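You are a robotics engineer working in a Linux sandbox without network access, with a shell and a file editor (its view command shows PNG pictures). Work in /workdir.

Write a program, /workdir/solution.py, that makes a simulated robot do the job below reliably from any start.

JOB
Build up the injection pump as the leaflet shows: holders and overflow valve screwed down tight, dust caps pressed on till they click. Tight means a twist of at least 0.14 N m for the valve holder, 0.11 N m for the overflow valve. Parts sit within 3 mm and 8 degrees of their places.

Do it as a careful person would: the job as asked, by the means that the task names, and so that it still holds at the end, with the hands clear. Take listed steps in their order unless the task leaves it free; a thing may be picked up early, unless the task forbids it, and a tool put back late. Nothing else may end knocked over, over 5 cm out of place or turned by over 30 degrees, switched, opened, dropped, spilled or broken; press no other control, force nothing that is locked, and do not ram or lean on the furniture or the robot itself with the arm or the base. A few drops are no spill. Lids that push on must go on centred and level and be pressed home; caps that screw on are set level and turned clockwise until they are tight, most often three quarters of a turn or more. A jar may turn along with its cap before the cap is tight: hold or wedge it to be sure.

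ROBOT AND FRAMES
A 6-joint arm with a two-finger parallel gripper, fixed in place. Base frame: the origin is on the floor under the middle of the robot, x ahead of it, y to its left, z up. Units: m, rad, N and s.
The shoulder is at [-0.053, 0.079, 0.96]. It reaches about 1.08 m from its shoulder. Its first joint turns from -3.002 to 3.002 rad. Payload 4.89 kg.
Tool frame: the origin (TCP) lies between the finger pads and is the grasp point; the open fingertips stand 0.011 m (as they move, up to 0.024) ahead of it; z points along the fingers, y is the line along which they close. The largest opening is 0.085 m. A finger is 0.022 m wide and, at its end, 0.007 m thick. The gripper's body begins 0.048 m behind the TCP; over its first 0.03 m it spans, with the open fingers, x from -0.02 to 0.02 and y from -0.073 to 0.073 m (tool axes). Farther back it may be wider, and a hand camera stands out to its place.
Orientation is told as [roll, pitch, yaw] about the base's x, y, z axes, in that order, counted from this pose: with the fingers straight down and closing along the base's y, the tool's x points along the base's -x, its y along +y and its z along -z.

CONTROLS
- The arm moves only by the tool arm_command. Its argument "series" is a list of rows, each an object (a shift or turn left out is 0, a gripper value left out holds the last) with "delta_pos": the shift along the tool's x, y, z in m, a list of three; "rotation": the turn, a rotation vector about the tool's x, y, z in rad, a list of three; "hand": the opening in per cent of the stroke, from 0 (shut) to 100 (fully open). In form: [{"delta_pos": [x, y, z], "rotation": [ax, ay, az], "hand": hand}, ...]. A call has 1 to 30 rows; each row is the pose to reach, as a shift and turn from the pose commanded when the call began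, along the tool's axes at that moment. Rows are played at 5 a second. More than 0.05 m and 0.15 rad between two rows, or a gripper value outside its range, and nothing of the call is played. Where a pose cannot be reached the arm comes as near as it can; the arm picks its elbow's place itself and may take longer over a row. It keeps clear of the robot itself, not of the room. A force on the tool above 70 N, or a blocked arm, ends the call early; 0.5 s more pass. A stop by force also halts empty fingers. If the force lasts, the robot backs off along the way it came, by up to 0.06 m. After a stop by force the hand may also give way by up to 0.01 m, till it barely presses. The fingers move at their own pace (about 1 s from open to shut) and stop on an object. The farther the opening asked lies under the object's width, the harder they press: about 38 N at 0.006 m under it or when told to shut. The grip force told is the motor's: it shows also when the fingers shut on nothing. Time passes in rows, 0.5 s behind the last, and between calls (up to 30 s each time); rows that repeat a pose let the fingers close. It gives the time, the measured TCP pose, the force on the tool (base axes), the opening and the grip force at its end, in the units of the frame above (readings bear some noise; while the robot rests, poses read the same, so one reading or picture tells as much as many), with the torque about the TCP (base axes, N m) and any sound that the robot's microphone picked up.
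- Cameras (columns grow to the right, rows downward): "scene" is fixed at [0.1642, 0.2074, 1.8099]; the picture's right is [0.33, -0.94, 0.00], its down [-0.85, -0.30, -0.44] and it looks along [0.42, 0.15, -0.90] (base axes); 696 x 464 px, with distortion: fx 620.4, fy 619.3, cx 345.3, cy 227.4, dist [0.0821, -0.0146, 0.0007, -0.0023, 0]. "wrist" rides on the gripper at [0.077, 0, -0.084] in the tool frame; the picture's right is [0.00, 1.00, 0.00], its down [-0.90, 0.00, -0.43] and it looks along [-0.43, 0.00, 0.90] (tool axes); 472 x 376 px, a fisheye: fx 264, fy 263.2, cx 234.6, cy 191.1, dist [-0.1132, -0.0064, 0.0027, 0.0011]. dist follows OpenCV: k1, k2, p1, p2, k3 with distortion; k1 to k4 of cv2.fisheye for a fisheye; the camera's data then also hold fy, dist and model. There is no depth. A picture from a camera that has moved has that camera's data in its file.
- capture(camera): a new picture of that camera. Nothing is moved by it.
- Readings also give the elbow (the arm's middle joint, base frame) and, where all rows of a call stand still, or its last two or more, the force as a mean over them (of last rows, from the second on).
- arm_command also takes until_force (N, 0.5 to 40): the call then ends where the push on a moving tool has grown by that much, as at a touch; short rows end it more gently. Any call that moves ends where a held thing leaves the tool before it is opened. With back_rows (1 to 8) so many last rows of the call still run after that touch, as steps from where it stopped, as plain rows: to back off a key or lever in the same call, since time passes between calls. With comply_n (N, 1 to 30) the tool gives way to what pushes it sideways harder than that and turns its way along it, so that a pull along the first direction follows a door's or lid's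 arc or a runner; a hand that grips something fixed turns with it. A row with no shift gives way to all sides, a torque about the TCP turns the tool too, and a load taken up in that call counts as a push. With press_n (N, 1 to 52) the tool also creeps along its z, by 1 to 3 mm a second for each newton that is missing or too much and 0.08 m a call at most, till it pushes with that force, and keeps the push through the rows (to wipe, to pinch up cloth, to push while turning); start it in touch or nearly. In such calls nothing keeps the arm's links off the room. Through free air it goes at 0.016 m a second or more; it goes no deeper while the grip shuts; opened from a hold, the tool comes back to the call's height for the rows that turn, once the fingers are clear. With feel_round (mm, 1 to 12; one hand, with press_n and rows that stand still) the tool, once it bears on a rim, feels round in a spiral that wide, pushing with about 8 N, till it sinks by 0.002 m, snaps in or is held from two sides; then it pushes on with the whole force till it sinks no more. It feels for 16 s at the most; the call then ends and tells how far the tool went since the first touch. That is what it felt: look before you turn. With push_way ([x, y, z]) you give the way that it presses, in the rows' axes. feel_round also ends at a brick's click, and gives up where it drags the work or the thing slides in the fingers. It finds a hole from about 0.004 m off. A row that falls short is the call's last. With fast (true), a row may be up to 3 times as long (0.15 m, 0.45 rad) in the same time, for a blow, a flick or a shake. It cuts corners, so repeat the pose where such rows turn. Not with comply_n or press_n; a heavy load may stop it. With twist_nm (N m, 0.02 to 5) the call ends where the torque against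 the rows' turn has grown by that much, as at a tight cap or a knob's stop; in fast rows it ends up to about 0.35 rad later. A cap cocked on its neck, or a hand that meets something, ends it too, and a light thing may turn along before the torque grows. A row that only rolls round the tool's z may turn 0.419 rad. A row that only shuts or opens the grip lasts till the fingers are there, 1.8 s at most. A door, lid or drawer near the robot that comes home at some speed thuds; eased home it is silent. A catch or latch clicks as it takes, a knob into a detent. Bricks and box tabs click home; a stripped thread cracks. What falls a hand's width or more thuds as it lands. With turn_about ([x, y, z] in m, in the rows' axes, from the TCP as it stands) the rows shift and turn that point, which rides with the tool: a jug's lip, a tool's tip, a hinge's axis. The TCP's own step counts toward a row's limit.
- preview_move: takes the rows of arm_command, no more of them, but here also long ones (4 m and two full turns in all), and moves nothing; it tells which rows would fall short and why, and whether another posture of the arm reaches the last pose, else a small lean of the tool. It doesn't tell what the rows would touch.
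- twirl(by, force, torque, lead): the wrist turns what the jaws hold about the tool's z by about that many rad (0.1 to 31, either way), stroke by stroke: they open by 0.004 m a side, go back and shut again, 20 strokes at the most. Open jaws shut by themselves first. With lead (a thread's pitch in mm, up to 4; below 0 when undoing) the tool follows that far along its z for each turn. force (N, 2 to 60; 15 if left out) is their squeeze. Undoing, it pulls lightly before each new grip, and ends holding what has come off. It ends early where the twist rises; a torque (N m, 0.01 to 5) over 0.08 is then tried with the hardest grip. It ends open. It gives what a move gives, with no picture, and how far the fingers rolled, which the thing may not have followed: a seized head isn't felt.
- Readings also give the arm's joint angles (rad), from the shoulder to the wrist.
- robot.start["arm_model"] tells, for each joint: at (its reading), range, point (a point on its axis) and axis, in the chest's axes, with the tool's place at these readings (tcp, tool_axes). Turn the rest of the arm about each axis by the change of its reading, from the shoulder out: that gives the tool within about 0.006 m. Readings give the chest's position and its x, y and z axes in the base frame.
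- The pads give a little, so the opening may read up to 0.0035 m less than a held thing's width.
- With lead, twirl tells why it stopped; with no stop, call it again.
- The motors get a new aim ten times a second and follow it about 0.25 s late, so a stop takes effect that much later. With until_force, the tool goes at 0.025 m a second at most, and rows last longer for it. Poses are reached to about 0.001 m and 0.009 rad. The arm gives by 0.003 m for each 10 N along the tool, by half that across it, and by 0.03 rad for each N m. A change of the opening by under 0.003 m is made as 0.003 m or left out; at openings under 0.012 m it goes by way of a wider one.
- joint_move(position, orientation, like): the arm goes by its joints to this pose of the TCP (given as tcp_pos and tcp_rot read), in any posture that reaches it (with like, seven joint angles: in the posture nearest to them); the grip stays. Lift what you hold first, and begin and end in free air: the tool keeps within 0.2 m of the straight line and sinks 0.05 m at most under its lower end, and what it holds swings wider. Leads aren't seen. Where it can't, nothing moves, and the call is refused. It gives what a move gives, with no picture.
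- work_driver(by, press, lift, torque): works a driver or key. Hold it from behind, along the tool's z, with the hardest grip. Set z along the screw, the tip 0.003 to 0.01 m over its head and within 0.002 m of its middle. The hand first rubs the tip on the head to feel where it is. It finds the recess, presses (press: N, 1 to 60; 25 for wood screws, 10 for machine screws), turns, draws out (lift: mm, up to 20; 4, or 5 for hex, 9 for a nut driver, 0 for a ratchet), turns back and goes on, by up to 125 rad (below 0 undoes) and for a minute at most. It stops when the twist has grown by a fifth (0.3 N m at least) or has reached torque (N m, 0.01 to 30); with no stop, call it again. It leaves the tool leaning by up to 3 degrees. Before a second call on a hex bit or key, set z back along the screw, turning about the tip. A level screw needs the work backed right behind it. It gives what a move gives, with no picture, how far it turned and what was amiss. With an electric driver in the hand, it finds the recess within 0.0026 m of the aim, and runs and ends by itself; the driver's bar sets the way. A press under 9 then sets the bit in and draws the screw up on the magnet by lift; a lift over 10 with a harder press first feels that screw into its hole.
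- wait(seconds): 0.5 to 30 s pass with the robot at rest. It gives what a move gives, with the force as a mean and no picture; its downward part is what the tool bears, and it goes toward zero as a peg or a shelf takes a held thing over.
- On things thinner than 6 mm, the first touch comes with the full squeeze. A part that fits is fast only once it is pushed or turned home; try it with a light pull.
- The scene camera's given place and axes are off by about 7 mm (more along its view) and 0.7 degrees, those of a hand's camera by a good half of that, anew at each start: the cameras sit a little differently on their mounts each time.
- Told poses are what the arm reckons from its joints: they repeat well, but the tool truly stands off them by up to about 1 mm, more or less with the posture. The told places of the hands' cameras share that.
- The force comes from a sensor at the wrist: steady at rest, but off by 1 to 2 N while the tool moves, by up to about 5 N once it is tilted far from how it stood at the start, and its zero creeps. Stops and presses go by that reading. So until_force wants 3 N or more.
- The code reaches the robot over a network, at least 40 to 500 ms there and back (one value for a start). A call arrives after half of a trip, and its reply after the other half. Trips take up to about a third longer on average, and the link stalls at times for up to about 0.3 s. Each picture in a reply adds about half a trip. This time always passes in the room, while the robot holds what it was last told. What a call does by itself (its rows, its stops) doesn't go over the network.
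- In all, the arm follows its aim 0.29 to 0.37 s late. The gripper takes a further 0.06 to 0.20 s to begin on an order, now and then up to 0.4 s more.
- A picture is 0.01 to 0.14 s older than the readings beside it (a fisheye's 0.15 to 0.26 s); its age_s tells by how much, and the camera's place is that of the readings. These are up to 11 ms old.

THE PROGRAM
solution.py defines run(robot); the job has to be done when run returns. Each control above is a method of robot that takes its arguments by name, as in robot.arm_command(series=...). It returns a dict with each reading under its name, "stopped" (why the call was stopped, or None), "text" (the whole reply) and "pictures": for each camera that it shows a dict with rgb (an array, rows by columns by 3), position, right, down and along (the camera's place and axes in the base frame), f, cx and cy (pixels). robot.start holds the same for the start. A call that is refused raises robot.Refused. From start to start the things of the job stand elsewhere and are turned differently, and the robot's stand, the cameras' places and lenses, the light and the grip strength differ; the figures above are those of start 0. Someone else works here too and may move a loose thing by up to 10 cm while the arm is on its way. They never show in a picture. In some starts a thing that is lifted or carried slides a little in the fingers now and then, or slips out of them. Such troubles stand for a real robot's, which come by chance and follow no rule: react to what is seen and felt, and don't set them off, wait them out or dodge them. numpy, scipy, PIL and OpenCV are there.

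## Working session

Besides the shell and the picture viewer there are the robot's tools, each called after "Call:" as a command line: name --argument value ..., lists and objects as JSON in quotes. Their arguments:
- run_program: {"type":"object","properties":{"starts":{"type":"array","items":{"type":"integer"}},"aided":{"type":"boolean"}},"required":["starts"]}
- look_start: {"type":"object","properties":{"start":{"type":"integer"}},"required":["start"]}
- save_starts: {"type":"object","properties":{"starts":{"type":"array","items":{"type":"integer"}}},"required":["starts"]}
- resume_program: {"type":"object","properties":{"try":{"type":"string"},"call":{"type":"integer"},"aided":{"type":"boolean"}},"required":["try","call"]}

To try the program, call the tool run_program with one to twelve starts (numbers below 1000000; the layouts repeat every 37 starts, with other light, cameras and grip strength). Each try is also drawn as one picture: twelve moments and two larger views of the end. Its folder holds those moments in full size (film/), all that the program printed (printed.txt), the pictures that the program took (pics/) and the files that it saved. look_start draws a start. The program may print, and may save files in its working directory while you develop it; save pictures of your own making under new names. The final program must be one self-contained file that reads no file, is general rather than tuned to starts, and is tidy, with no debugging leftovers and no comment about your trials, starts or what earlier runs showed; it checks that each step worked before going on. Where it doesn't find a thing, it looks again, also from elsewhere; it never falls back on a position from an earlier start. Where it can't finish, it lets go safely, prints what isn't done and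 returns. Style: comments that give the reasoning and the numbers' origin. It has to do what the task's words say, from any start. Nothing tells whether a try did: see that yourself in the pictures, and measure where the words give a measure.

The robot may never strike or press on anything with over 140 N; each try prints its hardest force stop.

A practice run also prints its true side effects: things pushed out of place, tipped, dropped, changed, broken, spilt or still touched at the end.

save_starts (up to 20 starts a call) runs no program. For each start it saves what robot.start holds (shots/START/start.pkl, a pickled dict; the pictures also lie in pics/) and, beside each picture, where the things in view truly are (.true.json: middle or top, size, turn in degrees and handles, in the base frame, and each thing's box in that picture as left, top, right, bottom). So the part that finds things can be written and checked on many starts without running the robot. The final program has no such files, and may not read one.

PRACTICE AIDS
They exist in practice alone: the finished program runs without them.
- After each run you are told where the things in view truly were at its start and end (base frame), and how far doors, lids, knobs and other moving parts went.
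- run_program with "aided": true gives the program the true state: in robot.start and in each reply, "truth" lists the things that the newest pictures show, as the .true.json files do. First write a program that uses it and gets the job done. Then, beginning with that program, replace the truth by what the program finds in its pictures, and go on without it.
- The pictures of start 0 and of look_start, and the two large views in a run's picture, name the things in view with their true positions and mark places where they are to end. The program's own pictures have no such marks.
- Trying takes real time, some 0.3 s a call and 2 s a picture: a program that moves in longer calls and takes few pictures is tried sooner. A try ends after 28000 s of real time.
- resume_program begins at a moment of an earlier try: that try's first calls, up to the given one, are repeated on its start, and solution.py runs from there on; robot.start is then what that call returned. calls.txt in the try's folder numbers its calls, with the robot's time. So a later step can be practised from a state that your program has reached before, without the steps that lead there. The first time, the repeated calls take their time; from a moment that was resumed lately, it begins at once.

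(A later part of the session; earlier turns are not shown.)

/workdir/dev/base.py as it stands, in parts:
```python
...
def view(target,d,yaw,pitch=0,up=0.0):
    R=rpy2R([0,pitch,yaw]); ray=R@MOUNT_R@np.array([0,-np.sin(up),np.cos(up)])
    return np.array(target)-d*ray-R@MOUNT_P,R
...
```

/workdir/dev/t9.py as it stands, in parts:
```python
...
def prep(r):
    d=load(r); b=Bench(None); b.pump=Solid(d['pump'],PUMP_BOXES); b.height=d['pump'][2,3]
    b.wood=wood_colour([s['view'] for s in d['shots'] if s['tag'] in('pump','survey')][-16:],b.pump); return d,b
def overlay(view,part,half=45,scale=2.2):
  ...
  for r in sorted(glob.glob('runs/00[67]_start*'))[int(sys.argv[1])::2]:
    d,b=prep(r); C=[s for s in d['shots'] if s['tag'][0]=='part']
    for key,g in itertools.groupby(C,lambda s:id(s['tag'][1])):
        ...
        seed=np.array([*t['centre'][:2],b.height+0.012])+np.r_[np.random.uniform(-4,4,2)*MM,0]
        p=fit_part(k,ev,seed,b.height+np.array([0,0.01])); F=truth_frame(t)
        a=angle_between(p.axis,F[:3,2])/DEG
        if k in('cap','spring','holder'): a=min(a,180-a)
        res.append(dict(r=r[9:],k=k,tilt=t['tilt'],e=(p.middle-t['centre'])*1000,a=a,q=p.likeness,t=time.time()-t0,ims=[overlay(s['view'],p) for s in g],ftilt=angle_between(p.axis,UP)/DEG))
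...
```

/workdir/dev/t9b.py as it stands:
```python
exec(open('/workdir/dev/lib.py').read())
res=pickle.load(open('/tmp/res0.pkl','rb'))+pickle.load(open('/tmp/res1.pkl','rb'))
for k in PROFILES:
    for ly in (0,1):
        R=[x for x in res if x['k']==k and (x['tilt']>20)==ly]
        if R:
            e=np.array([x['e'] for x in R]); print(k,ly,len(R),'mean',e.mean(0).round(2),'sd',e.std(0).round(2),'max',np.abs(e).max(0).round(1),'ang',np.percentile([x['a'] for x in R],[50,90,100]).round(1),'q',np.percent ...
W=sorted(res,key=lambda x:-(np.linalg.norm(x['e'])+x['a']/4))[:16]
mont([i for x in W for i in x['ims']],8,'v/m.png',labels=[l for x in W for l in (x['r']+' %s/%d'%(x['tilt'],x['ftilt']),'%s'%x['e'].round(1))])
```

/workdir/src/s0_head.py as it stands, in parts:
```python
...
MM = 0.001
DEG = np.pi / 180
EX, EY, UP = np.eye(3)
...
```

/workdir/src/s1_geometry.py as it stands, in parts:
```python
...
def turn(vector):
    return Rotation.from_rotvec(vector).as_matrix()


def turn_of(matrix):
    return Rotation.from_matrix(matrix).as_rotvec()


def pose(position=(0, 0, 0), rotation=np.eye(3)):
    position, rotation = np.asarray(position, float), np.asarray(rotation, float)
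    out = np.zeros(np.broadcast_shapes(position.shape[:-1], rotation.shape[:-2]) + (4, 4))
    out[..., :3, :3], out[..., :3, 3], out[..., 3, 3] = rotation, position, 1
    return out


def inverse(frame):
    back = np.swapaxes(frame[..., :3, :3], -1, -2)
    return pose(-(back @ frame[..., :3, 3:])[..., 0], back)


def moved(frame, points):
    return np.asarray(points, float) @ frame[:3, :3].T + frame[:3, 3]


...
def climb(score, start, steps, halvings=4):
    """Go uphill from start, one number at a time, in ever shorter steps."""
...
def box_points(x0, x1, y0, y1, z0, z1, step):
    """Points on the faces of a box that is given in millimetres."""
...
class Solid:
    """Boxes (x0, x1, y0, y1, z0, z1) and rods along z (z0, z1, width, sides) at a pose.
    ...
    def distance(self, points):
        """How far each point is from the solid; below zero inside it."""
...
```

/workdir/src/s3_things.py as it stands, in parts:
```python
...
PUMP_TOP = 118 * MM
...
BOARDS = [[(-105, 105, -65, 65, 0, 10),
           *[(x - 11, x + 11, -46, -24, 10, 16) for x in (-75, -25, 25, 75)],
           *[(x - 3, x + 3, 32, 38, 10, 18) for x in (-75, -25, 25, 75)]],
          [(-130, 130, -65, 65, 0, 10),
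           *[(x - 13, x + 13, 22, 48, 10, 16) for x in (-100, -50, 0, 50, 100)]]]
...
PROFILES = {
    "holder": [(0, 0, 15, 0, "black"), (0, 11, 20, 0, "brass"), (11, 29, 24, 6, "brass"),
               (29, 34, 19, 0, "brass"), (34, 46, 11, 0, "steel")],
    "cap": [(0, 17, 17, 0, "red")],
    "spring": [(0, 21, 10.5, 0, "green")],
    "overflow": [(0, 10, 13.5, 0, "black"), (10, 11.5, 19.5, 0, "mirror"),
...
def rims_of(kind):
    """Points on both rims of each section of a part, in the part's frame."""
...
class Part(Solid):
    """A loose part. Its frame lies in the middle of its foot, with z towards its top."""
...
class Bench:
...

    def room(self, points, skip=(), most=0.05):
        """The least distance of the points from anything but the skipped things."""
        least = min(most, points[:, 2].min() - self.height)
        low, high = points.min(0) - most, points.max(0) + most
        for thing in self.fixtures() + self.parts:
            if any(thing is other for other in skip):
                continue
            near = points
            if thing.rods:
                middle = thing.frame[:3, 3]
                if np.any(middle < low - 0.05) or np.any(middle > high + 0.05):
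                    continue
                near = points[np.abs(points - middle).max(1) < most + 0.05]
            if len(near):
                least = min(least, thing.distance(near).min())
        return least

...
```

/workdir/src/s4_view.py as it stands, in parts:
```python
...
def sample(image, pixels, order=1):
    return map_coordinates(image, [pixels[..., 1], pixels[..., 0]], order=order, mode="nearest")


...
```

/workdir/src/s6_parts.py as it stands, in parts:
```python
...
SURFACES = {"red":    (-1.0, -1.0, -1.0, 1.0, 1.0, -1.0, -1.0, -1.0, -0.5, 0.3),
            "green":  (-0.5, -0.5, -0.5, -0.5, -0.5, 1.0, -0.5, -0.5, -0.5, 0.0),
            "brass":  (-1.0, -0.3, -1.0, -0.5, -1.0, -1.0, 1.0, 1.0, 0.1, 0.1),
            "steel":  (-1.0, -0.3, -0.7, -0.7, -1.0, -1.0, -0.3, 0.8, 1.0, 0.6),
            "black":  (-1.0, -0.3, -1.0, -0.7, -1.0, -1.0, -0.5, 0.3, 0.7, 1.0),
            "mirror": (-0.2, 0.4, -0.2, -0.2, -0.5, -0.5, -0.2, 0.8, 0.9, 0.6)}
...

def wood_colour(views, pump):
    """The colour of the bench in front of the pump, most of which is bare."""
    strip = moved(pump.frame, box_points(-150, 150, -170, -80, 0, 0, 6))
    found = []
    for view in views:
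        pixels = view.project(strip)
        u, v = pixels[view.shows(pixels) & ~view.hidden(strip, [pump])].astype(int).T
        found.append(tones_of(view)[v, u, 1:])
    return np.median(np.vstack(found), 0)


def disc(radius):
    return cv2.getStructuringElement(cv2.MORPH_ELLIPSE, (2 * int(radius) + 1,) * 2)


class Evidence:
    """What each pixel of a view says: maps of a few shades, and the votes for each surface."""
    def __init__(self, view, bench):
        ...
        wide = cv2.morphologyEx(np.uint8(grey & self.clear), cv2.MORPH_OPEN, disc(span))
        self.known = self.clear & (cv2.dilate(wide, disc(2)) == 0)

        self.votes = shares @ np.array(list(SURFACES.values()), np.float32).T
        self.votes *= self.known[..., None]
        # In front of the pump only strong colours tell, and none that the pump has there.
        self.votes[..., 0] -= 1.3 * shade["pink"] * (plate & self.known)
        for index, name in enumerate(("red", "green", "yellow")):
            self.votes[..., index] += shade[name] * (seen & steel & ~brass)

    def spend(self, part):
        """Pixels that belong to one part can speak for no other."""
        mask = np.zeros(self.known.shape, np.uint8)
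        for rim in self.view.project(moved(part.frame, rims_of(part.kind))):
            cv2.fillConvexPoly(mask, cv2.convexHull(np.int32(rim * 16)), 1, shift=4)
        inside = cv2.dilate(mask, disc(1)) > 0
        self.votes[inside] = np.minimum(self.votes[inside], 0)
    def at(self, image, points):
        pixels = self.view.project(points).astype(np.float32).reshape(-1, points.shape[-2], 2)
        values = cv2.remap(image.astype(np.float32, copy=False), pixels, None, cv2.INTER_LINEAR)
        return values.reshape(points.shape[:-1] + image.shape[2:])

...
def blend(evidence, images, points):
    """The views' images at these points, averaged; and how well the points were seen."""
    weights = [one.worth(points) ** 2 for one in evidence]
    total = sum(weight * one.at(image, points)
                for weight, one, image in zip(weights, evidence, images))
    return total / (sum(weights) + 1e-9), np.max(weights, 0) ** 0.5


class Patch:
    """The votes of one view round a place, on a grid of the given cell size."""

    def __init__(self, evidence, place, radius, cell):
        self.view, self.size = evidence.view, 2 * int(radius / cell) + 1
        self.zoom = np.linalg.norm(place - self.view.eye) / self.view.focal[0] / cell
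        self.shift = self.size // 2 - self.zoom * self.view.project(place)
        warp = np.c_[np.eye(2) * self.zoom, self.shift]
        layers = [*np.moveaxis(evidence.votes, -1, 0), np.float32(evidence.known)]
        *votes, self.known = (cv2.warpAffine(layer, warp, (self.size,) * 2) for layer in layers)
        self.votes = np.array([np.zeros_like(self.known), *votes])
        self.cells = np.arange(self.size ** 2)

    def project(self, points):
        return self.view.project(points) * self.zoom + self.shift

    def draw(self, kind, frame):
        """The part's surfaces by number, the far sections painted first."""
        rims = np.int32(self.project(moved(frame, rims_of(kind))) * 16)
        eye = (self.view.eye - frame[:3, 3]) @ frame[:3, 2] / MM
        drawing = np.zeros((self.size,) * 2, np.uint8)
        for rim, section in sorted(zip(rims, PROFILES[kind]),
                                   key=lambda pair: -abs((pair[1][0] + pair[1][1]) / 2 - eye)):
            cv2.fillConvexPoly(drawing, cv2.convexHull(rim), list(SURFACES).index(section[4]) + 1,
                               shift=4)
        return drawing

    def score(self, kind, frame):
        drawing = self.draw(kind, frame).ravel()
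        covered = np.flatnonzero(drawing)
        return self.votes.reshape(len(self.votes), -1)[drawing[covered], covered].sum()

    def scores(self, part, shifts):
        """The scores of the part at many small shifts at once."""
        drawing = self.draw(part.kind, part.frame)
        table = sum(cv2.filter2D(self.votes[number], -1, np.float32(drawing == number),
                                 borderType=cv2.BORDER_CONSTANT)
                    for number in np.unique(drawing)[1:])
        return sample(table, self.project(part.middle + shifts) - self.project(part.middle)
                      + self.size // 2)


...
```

View /workdir/v/m.png

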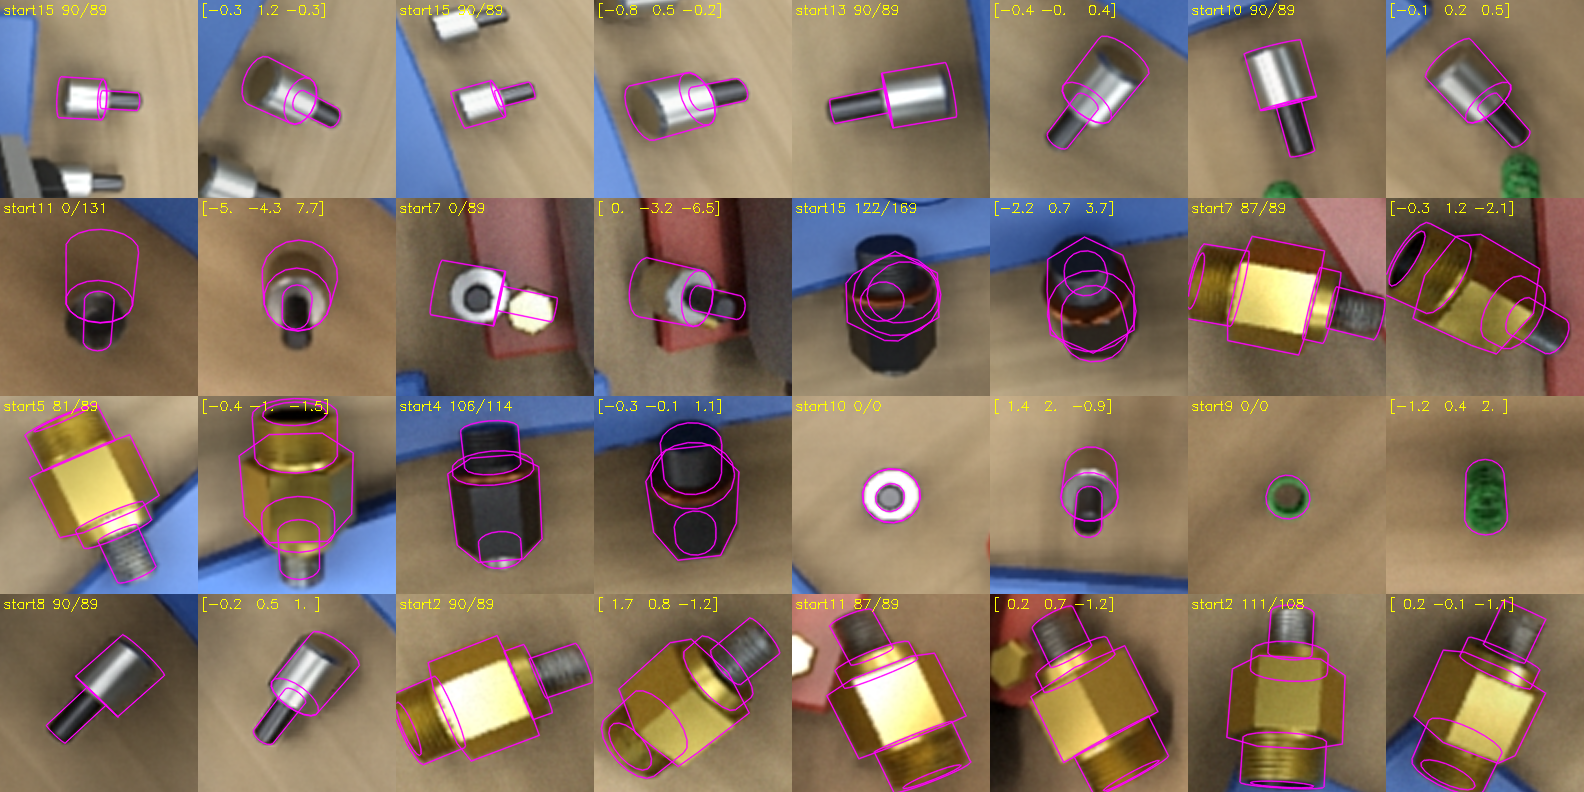

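```bash
cd /workdir && python3 - <<'E'
s=open('src/s6_parts.py').read()
s=s.replace('''            self.votes[..., index] += shade[name] * (seen & steel & ~brass)
''','''            self.votes[..., index] += shade[name] * (seen & steel & ~brass)

        # Edges across and down the picture, scaled so that any clear edge peaks near 1.
        soft = cv2.GaussianBlur(view.light, (0, 0), 0.7)
        slopes = np.abs(np.gradient(soft, axis=(1, 0))).sum(-1)
        scale = cv2.dilate(np.hypot(*slopes), disc(2)) + 0.06 * soft.sum(-1) + 0.005
        self.edges = (slopes / scale - 0.2) * self.known
''')
a=s.index('class Patch:'); 
s=s[:a]+'''class Patch:
    """The votes and edges of one view round a place, on a grid of the given cell size."""

    def __init__(self, evidence, kind, place, radius, cell):
        self.view, self.kind, self.size = evidence.view, kind, 2 * int(radius / cell) + 1
        self.zoom = np.linalg.norm(place - self.view.eye) / self.view.focal[0] / cell
        self.shift = self.size // 2 - self.zoom * self.view.project(place)

        def cut(image, offset=(0, 0)):
            warp = np.c_[np.eye(2) * self.zoom, self.shift - offset]
            return cv2.warpAffine(np.float32(image), warp, (self.size,) * 2, flags=cv2.INTER_CUBIC)

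        self.known = cut(evidence.known)
        self.votes = np.array([cut(evidence.votes[..., list(SURFACES).index(section[4])])
                               for section in PROFILES[kind]])
        # An edge under the drawing's outline counts like a strip of 2 mm with the right shade.
        self.edges = [cut(image, offset) * 2 * MM / cell
                      for image, offset in zip(evidence.edges, np.eye(2) / 2)]

    def project(self, points):
        return self.view.project(points) * self.zoom + self.shift

    def draw(self, frame):
        """The part's sections by number, the far ones painted first; and their outlines."""
        rims = np.int32(self.project(moved(frame, rims_of(self.kind))) * 16)
        eye = (self.view.eye - frame[:3, 3]) @ frame[:3, 2] / MM
        near = [abs((z0 + z1) / 2 - eye) for z0, z1, *_ in PROFILES[self.kind]]
        drawing = np.zeros((self.size + 1,) * 2, np.uint8)
        for index in np.argsort(near)[::-1]:
            cv2.fillConvexPoly(drawing, cv2.convexHull(rims[index]), int(index) + 1, shift=4)
        inner = drawing[:-1, :-1]
        return inner.copy(), (inner != drawing[:-1, 1:], inner != drawing[1:, :-1])

    def score(self, frame):
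        drawing, outlines = self.draw(frame)
        covered = np.flatnonzero(drawing)
        return (self.votes.reshape(len(self.votes), -1)[drawing.flat[covered] - 1, covered].sum()
                + sum(edges[outline].sum() for edges, outline in zip(self.edges, outlines)))

    def scores(self, part, shifts):
        """The scores of the part at many small shifts at once."""
        drawing, outlines = self.draw(part.frame)
        masks = [*(drawing == number + 1 for number in range(len(self.votes))), *outlines]
        left, top, width, height = cv2.boundingRect(np.uint8(drawing))
        corner = np.maximum([left - 1, top - 1], 0)
        box = np.s_[corner[1]:top + height + 1, corner[0]:left + width + 1]
        table = sum(cv2.matchTemplate(image, np.float32(mask[box]), cv2.TM_CCORR)
                    for image, mask in zip([*self.votes, *self.edges], masks))
        return sample(table, self.project(part.middle + shifts) - self.project(part.middle) + corner)


def resting(kind, place, axes):
    """The frame of a part whose middle is over the place and whose lowest point is level with it."""
    half = PROFILES[kind][-1][1] * MM / 2
    lowest = (rims_of(kind) @ axes[2]).min()
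    return pose([*(place[:2] - half * axes[:2, 2]), place[2] - lowest], axes)


def is_hexagon(kind):
    return any(section[3] for section in PROFILES[kind])


def likely_turns(kind, propped):
    """How a part can rest: on its foot, on its head, on its side, or propped on an edge."""
    spins = turn(np.arange(0, 60, 15 if is_hexagon(kind) else 60)[:, None] * DEG * UP)
    round_about = turn(np.arange(0, 360, 18)[:, None] * DEG * UP)
    lying = [axes @ turn(tilt * DEG * EY) for axes in round_about
             for tilt in ((90, 66, 114) if propped else (90,))]
    if len(PROFILES[kind]) == 1:                 # both ends look alike
        return [*spins, *lying[:len(lying) // 2]]
    return [*spins, *lying, *(spins @ turn(np.pi * EX) if is_hexagon(kind) else [])]


def fit_part(kind, evidence, seed, bench):
    """The pose near the seed in which the part agrees best with the views, or None."""
    half = PROFILES[kind][-1][1] * MM / 2
    patches = [Patch(one, kind, seed, half + 24 * MM, 1.1 * MM) for one in evidence]
    levels = bench.levels_near(seed, half + 15 * MM)
    ticks = np.arange(-15, 15.1, 1.2) * MM
    places = np.stack(np.meshgrid(seed[0] + ticks, seed[1] + ticks, levels), -1).reshape(-1, 3)
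    guesses = []
    for axes in likely_turns(kind, propped=len(levels) > 1):
        part = Part(kind, pose(seed - half * axes[:, 2], axes))
        shifts = places + (Part(kind, resting(kind, np.zeros(3), axes)).middle - seed)
        scores = sum(patch.scores(part, shifts) for patch in patches).reshape(-1, len(levels))
        for level, best in enumerate(scores.argmax(0)):
            place = places[best * len(levels) + level]
            guess = Part(kind, resting(kind, place, axes))
            guesses.append((scores[best, level] * bench.likelihood(guess), place, axes))
    guesses.sort(key=lambda guess: -guess[0])
    # Refine the best guess, and close runners-up that point quite another way.
    cell = min(np.linalg.norm(one.view.eye - seed) for one in evidence) / 500
    tried, fits = [], []
    for score, place, axes in guesses:
        if (score > 0.8 * guesses[0][0] > 0 and len(tried) < 3
                and all(axes[:, 2] @ axis < 0.7 for axis in tried)):
            tried.append(axes[:, 2])
            fits += polish(kind, evidence, place, axes, cell)
    return max(fits, key=lambda fit: fit[0] * bench.likelihood(fit[1]))[1] if fits else None


def polish(kind, evidence, place, axes, cell):
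    """Refine a resting pose, first at its tilt and then freely; gives both with their scores."""
    first = Part(kind, resting(kind, place, axes))
    patches = [Patch(one, kind, first.middle, first.length / 2 + 14 * MM, cell) for one in evidence]
    area = sum(np.count_nonzero(patch.draw(first.frame)[0]) for patch in patches)

    def frame_at(x):
        return resting(kind, place + x[:3], turn(x[3] * UP) @ axes @ turn(x[4:]))

    def score(x):
        frame = frame_at(x)
        # The second term: heights are known to a millimetre or two.
        return sum(patch.score(frame) for patch in patches) - area * (x[2] / (12 * MM)) ** 2

    spin = 0.1 * (is_hexagon(kind) or abs(axes[2, 2]) < 0.9)
    level = climb(score, np.zeros(7), [MM, MM, MM, spin, 0, 0, 0], 3)
    free = climb(score, level[0], [MM, MM, MM, 0, 0.12, 0.12, 0.15 * is_hexagon(kind)], 3)
    fits = []
    for x, value in (level, free):
        part = Part(kind, frame_at(x))
        known = np.concatenate([patch.known[patch.draw(part.frame)[0] > 0] for patch in patches])
        part.likeness = value / max(known.sum(), 0.6 * len(known), 1)
        fits.append((value, part))
    return fits
'''
s=s.replace('''def wood_colour(''','''def wood_colour(''')
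s+='''

def fit_board(boxes, evidence, frame, steps):
    """Move a board's outline onto the border of the blue; gives it and the share that agrees."""
    _, length, _, width, _, height = np.array(boxes[0]) * MM
    share = np.linspace(-0.9, 0.9, 16)[:, None]
    sides = [(EX * length, EY * width), (EY * width, EX * length)]
    rim = np.vstack([sign * out + share * along for out, along in sides for sign in (1, -1)])
    outward = np.repeat([EX, -EX, EY, -EY], len(share), 0)
    worth = np.array([one.worth(moved(frame, rim + height * UP)) ** 2 for one in evidence])
    weights = worth / (worth.sum(0) + 0.01)

    def frame_at(x):
        return frame @ pose([x[0], x[1], 0], turn(x[2] * UP))

    def contrast(x):
        board, total = frame_at(x), 0
        for one, weight in zip(evidence, weights):
            if weight.max() > 0.03:
                # Where the camera sees a side of the board, the blue ends at its foot.
                facing = np.sum((moved(inverse(board), one.view.eye) - rim) * outward, 1) > 0
                border = rim + ~facing[:, None] * height * UP
                blue = one.at(one.blue, moved(board, border + aside * outward))
                total += weight @ (blue[:3] - blue[3:]).mean(0)
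        return total / (weights.sum() + 1e-9)

    aside = np.array([-1, -2.5, -6, 1, 2.5, 6])[:, None, None] * MM
    x, agreement = climb(contrast, np.zeros(3), steps)
    return Solid(frame_at(x), boxes), agreement


def find_boards(evidence, bench, grid):
    """Boards are blue patches of the right size; their rings tell which way round they lie."""
    blue = blend(evidence, [one.blue for one in evidence], grid + 10 * MM * UP)[0]
    patches = cv2.morphologyEx(np.uint8(blue > 0.5), cv2.MORPH_OPEN, disc(3))
    boards = []
    for outline in cv2.findContours(patches, cv2.RETR_EXTERNAL, cv2.CHAIN_APPROX_NONE)[0]:
        points = np.float32(grid[outline[:, 0, 1], outline[:, 0, 0], :2])
        middle, size, angle = cv2.minAreaRect(points)
        if not 0.015 < np.prod(size) < 0.05:
            continue
        frame = pose([*middle, bench.height], turn((angle + 90 * (size[1] > size[0])) * DEG * UP))
        board, agreement = max((fit_board(boxes, evidence, frame, [4 * MM, 4 * MM, 0.03])
                                for boxes in BOARDS), key=lambda fit: fit[1])
        rings = np.vstack([box_points(*box.ravel() / MM, 2) for box in board.boxes[1:]])
        ways = [board.frame, board.frame @ pose(rotation=turn(np.pi * UP))]
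        edges = [one.edges.sum(0) * (one.blue > 0.5) for one in evidence]
        board.frame = max(ways, key=lambda way: blend(evidence, edges, moved(way, rings))[0].mean())
        if agreement > 0.4:
            boards.append(board)
    return boards
'''
open('src/s6_parts.py','w').write(s)
s=open('src/s3_things.py').read()
s=s.replace('''    def room(self, points''','''    def levels_near(self, place, radius):
        """The heights of the tops that a part near this place may rest on."""
        if place[2] > self.height + PUMP_TOP:
            return [self.height + PUMP_TOP]
        tops = [Solid(solid.frame, solid.boxes[:1] / MM) for solid in (self.pump, *self.boards)]
        return [self.height, *{self.height + top.boxes[0, 2, 1] for top in tops
                               if top.distance(place) < radius}]

    def likelihood(self, part):
        """A part neither floats nor sinks into things, and it is seldom tilted."""
        points = np.vstack([part.points(), np.linspace(*part.points().reshape(-1, 2, 18, 3)
                                                       .swapaxes(0, 1), 4)[1:3].reshape(-1, 3)])
        prop = min(solid.distance(points).min() for solid in (self.pump, *self.boards))
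        gap = min(prop, points[:, 2].min() - self.height)
        upright = abs(part.axis[2])
        tilted = 0.001 < upright < 0.99999 or 0.001 < abs(part.frame[2, 1]) * (upright < 0.5)
        return (1 - min(0.3, max(0, abs(gap) - 2.5 * MM) / 0.02)) * (
            1 if not tilted else 0.96 if prop < 4 * MM else 0.85)

    def room(self, points''')
open('src/s3_things.py','w').write(s)
s=open('dev/t9.py').read()
s=s.replace("b.pump); return d,b","""b.pump)
    d['ev']=[Evidence(s['view'],b) for s in d['shots'] if s['tag']=='survey']
    xs=np.arange(-.65,.65,.003); ys=np.arange(-.35,.2,.003); d['grid']=moved(d['pump'],np.stack([*np.meshgrid(xs,ys),np.zeros((len(ys),len(xs)))],-1))
    b.boards=find_boards(d['ev'],b,d['grid']); return d,b""")
s=s.replace("b.height+np.array([0,0.01]))","b)")
s=s.replace("('cap','spring','holder')","('cap','spring','holder','valve')")
s=s.replace("d,b=prep(r);","d,b=prep(r); print(r[9:],[(round(B.boxes[0,0,1]*2000),*(moved(inverse(d['pump']),B.frame[:3,3])[:2]*1000).round(1).tolist(),round(turn_of((inverse(d['pump'])@B.frame)[:3,:3])[2]/DEG,1).item()) for B in b.boards]);")
open('dev/t9.py','w').write(s)
E
export OMP_NUM_THREADS=1 OPENBLAS_NUM_THREADS=1; time (python3 dev/t9.py 0 & python3 dev/t9.py 1; wait); python3 dev/t9b.py
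```

```text
start1 [(210, -241.7, -144.0, -0.2), (260, 268.0, -145.7, -0.2)]
start0 [(210, -287.3, -103.0, -22.0), (260, 319.1, -149.5, -11.1)]
start11 [(260, 267.8, -146.3, -0.2), (210, -214.7, -183.7, -0.6)]
start15 [(210, -297.2, -26.7, -15.3), (260, 267.8, -145.7, -0.2)]
start2 [(210, -242.5, -143.8, -0.3), (260, 268.0, -147.0, -0.2)]
start4 [(210, -232.3, -131.1, 1.2), (260, 268.0, -146.0, -0.1)]
start8 [(260, 268.8, -144.2, 0.2), (210, -242.0, -145.5, 0.1)]
start5 [(260, 328.4, -118.1, 11.1), (210, -222.5, -127.7, -9.1)]
start10 [(210, -243.0, -143.0, -0.3), (260, 237.7, -161.3, -2.2)]
start13 [(210, -241.8, -144.7, -0.1), (260, 268.5, -145.7, -0.0)]
start16 [(260, 267.8, -146.0, -0.1), (210, -242.2, -144.0, -0.3)]
start3 [(260, 268.0, -145.0, -0.0), (210, -236.5, -149.5, -4.7)]
start7 [(260, 268.0, -145.8, 0.0), (210, -241.7, -144.7, -0.1)]
start9 [(210, -266.3, -128.7, -1.0), (260, 268.0, -147.0, -0.3)]
holder 1 56 mean [ 0.25  0.   -0.61] sd [0.47 0.45 0.47] max [1.4 1.1 2.5] ang [0.4 1.  6.9] q [0.56 0.68 0.84] t 0.23
cap 0 48 mean [ 0.34  0.18 -0.51] sd [0.5  0.43 0.45] max [1.4 1.2 1.4] ang [0. 0. 0.] q [1.01 1.11 1.15] t 0.12
cap 1 6 mean [ 0.21 -0.11  0.67] sd [0.22 0.36 0.14] max [0.5 0.6 0.8] ang [1.8 2.3 2.4] q [1.1  1.11 1.16] t 0.17
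spring 0 55 mean [0.17 0.23 0.69] sd [0.51 0.45 0.45] max [1.4 1.4 1.9] ang [0. 0. 0.] q [0.92 1.01 1.07] t 0.06
spring 1 1 mean [0.71 0.01 0.88] sd [0. 0. 0.] max [0.7 0.  0.9] ang [1.7 1.7 1.7] q [1.04 1.04 1.04] t 0.15
overflow 1 4 mean [-0.1  -0.34  0.17] sd [0.21 0.44 0.69] max [0.4 0.9 0.9] ang [3.3 5.4 6.3] q [0.63 0.65 0.73] t 0.29
valve 0 51 mean [ 0.24  0.18 -0.79] sd [0.49 0.51 0.46] max [1.5 2.  2.1] ang [0. 0. 0.] q [0.8  0.85 0.92] t 0.10
valve 1 5 mean [-0.11  0.4   0.29] sd [0.4  0.27 0.56] max [0.6 0.9 1. ] ang [0.4 5.1 6.1] q [0.69 0.7  0.72] t 0.18
real	0m55.958s
user	1m49.469s
sys	0m1.547s
```

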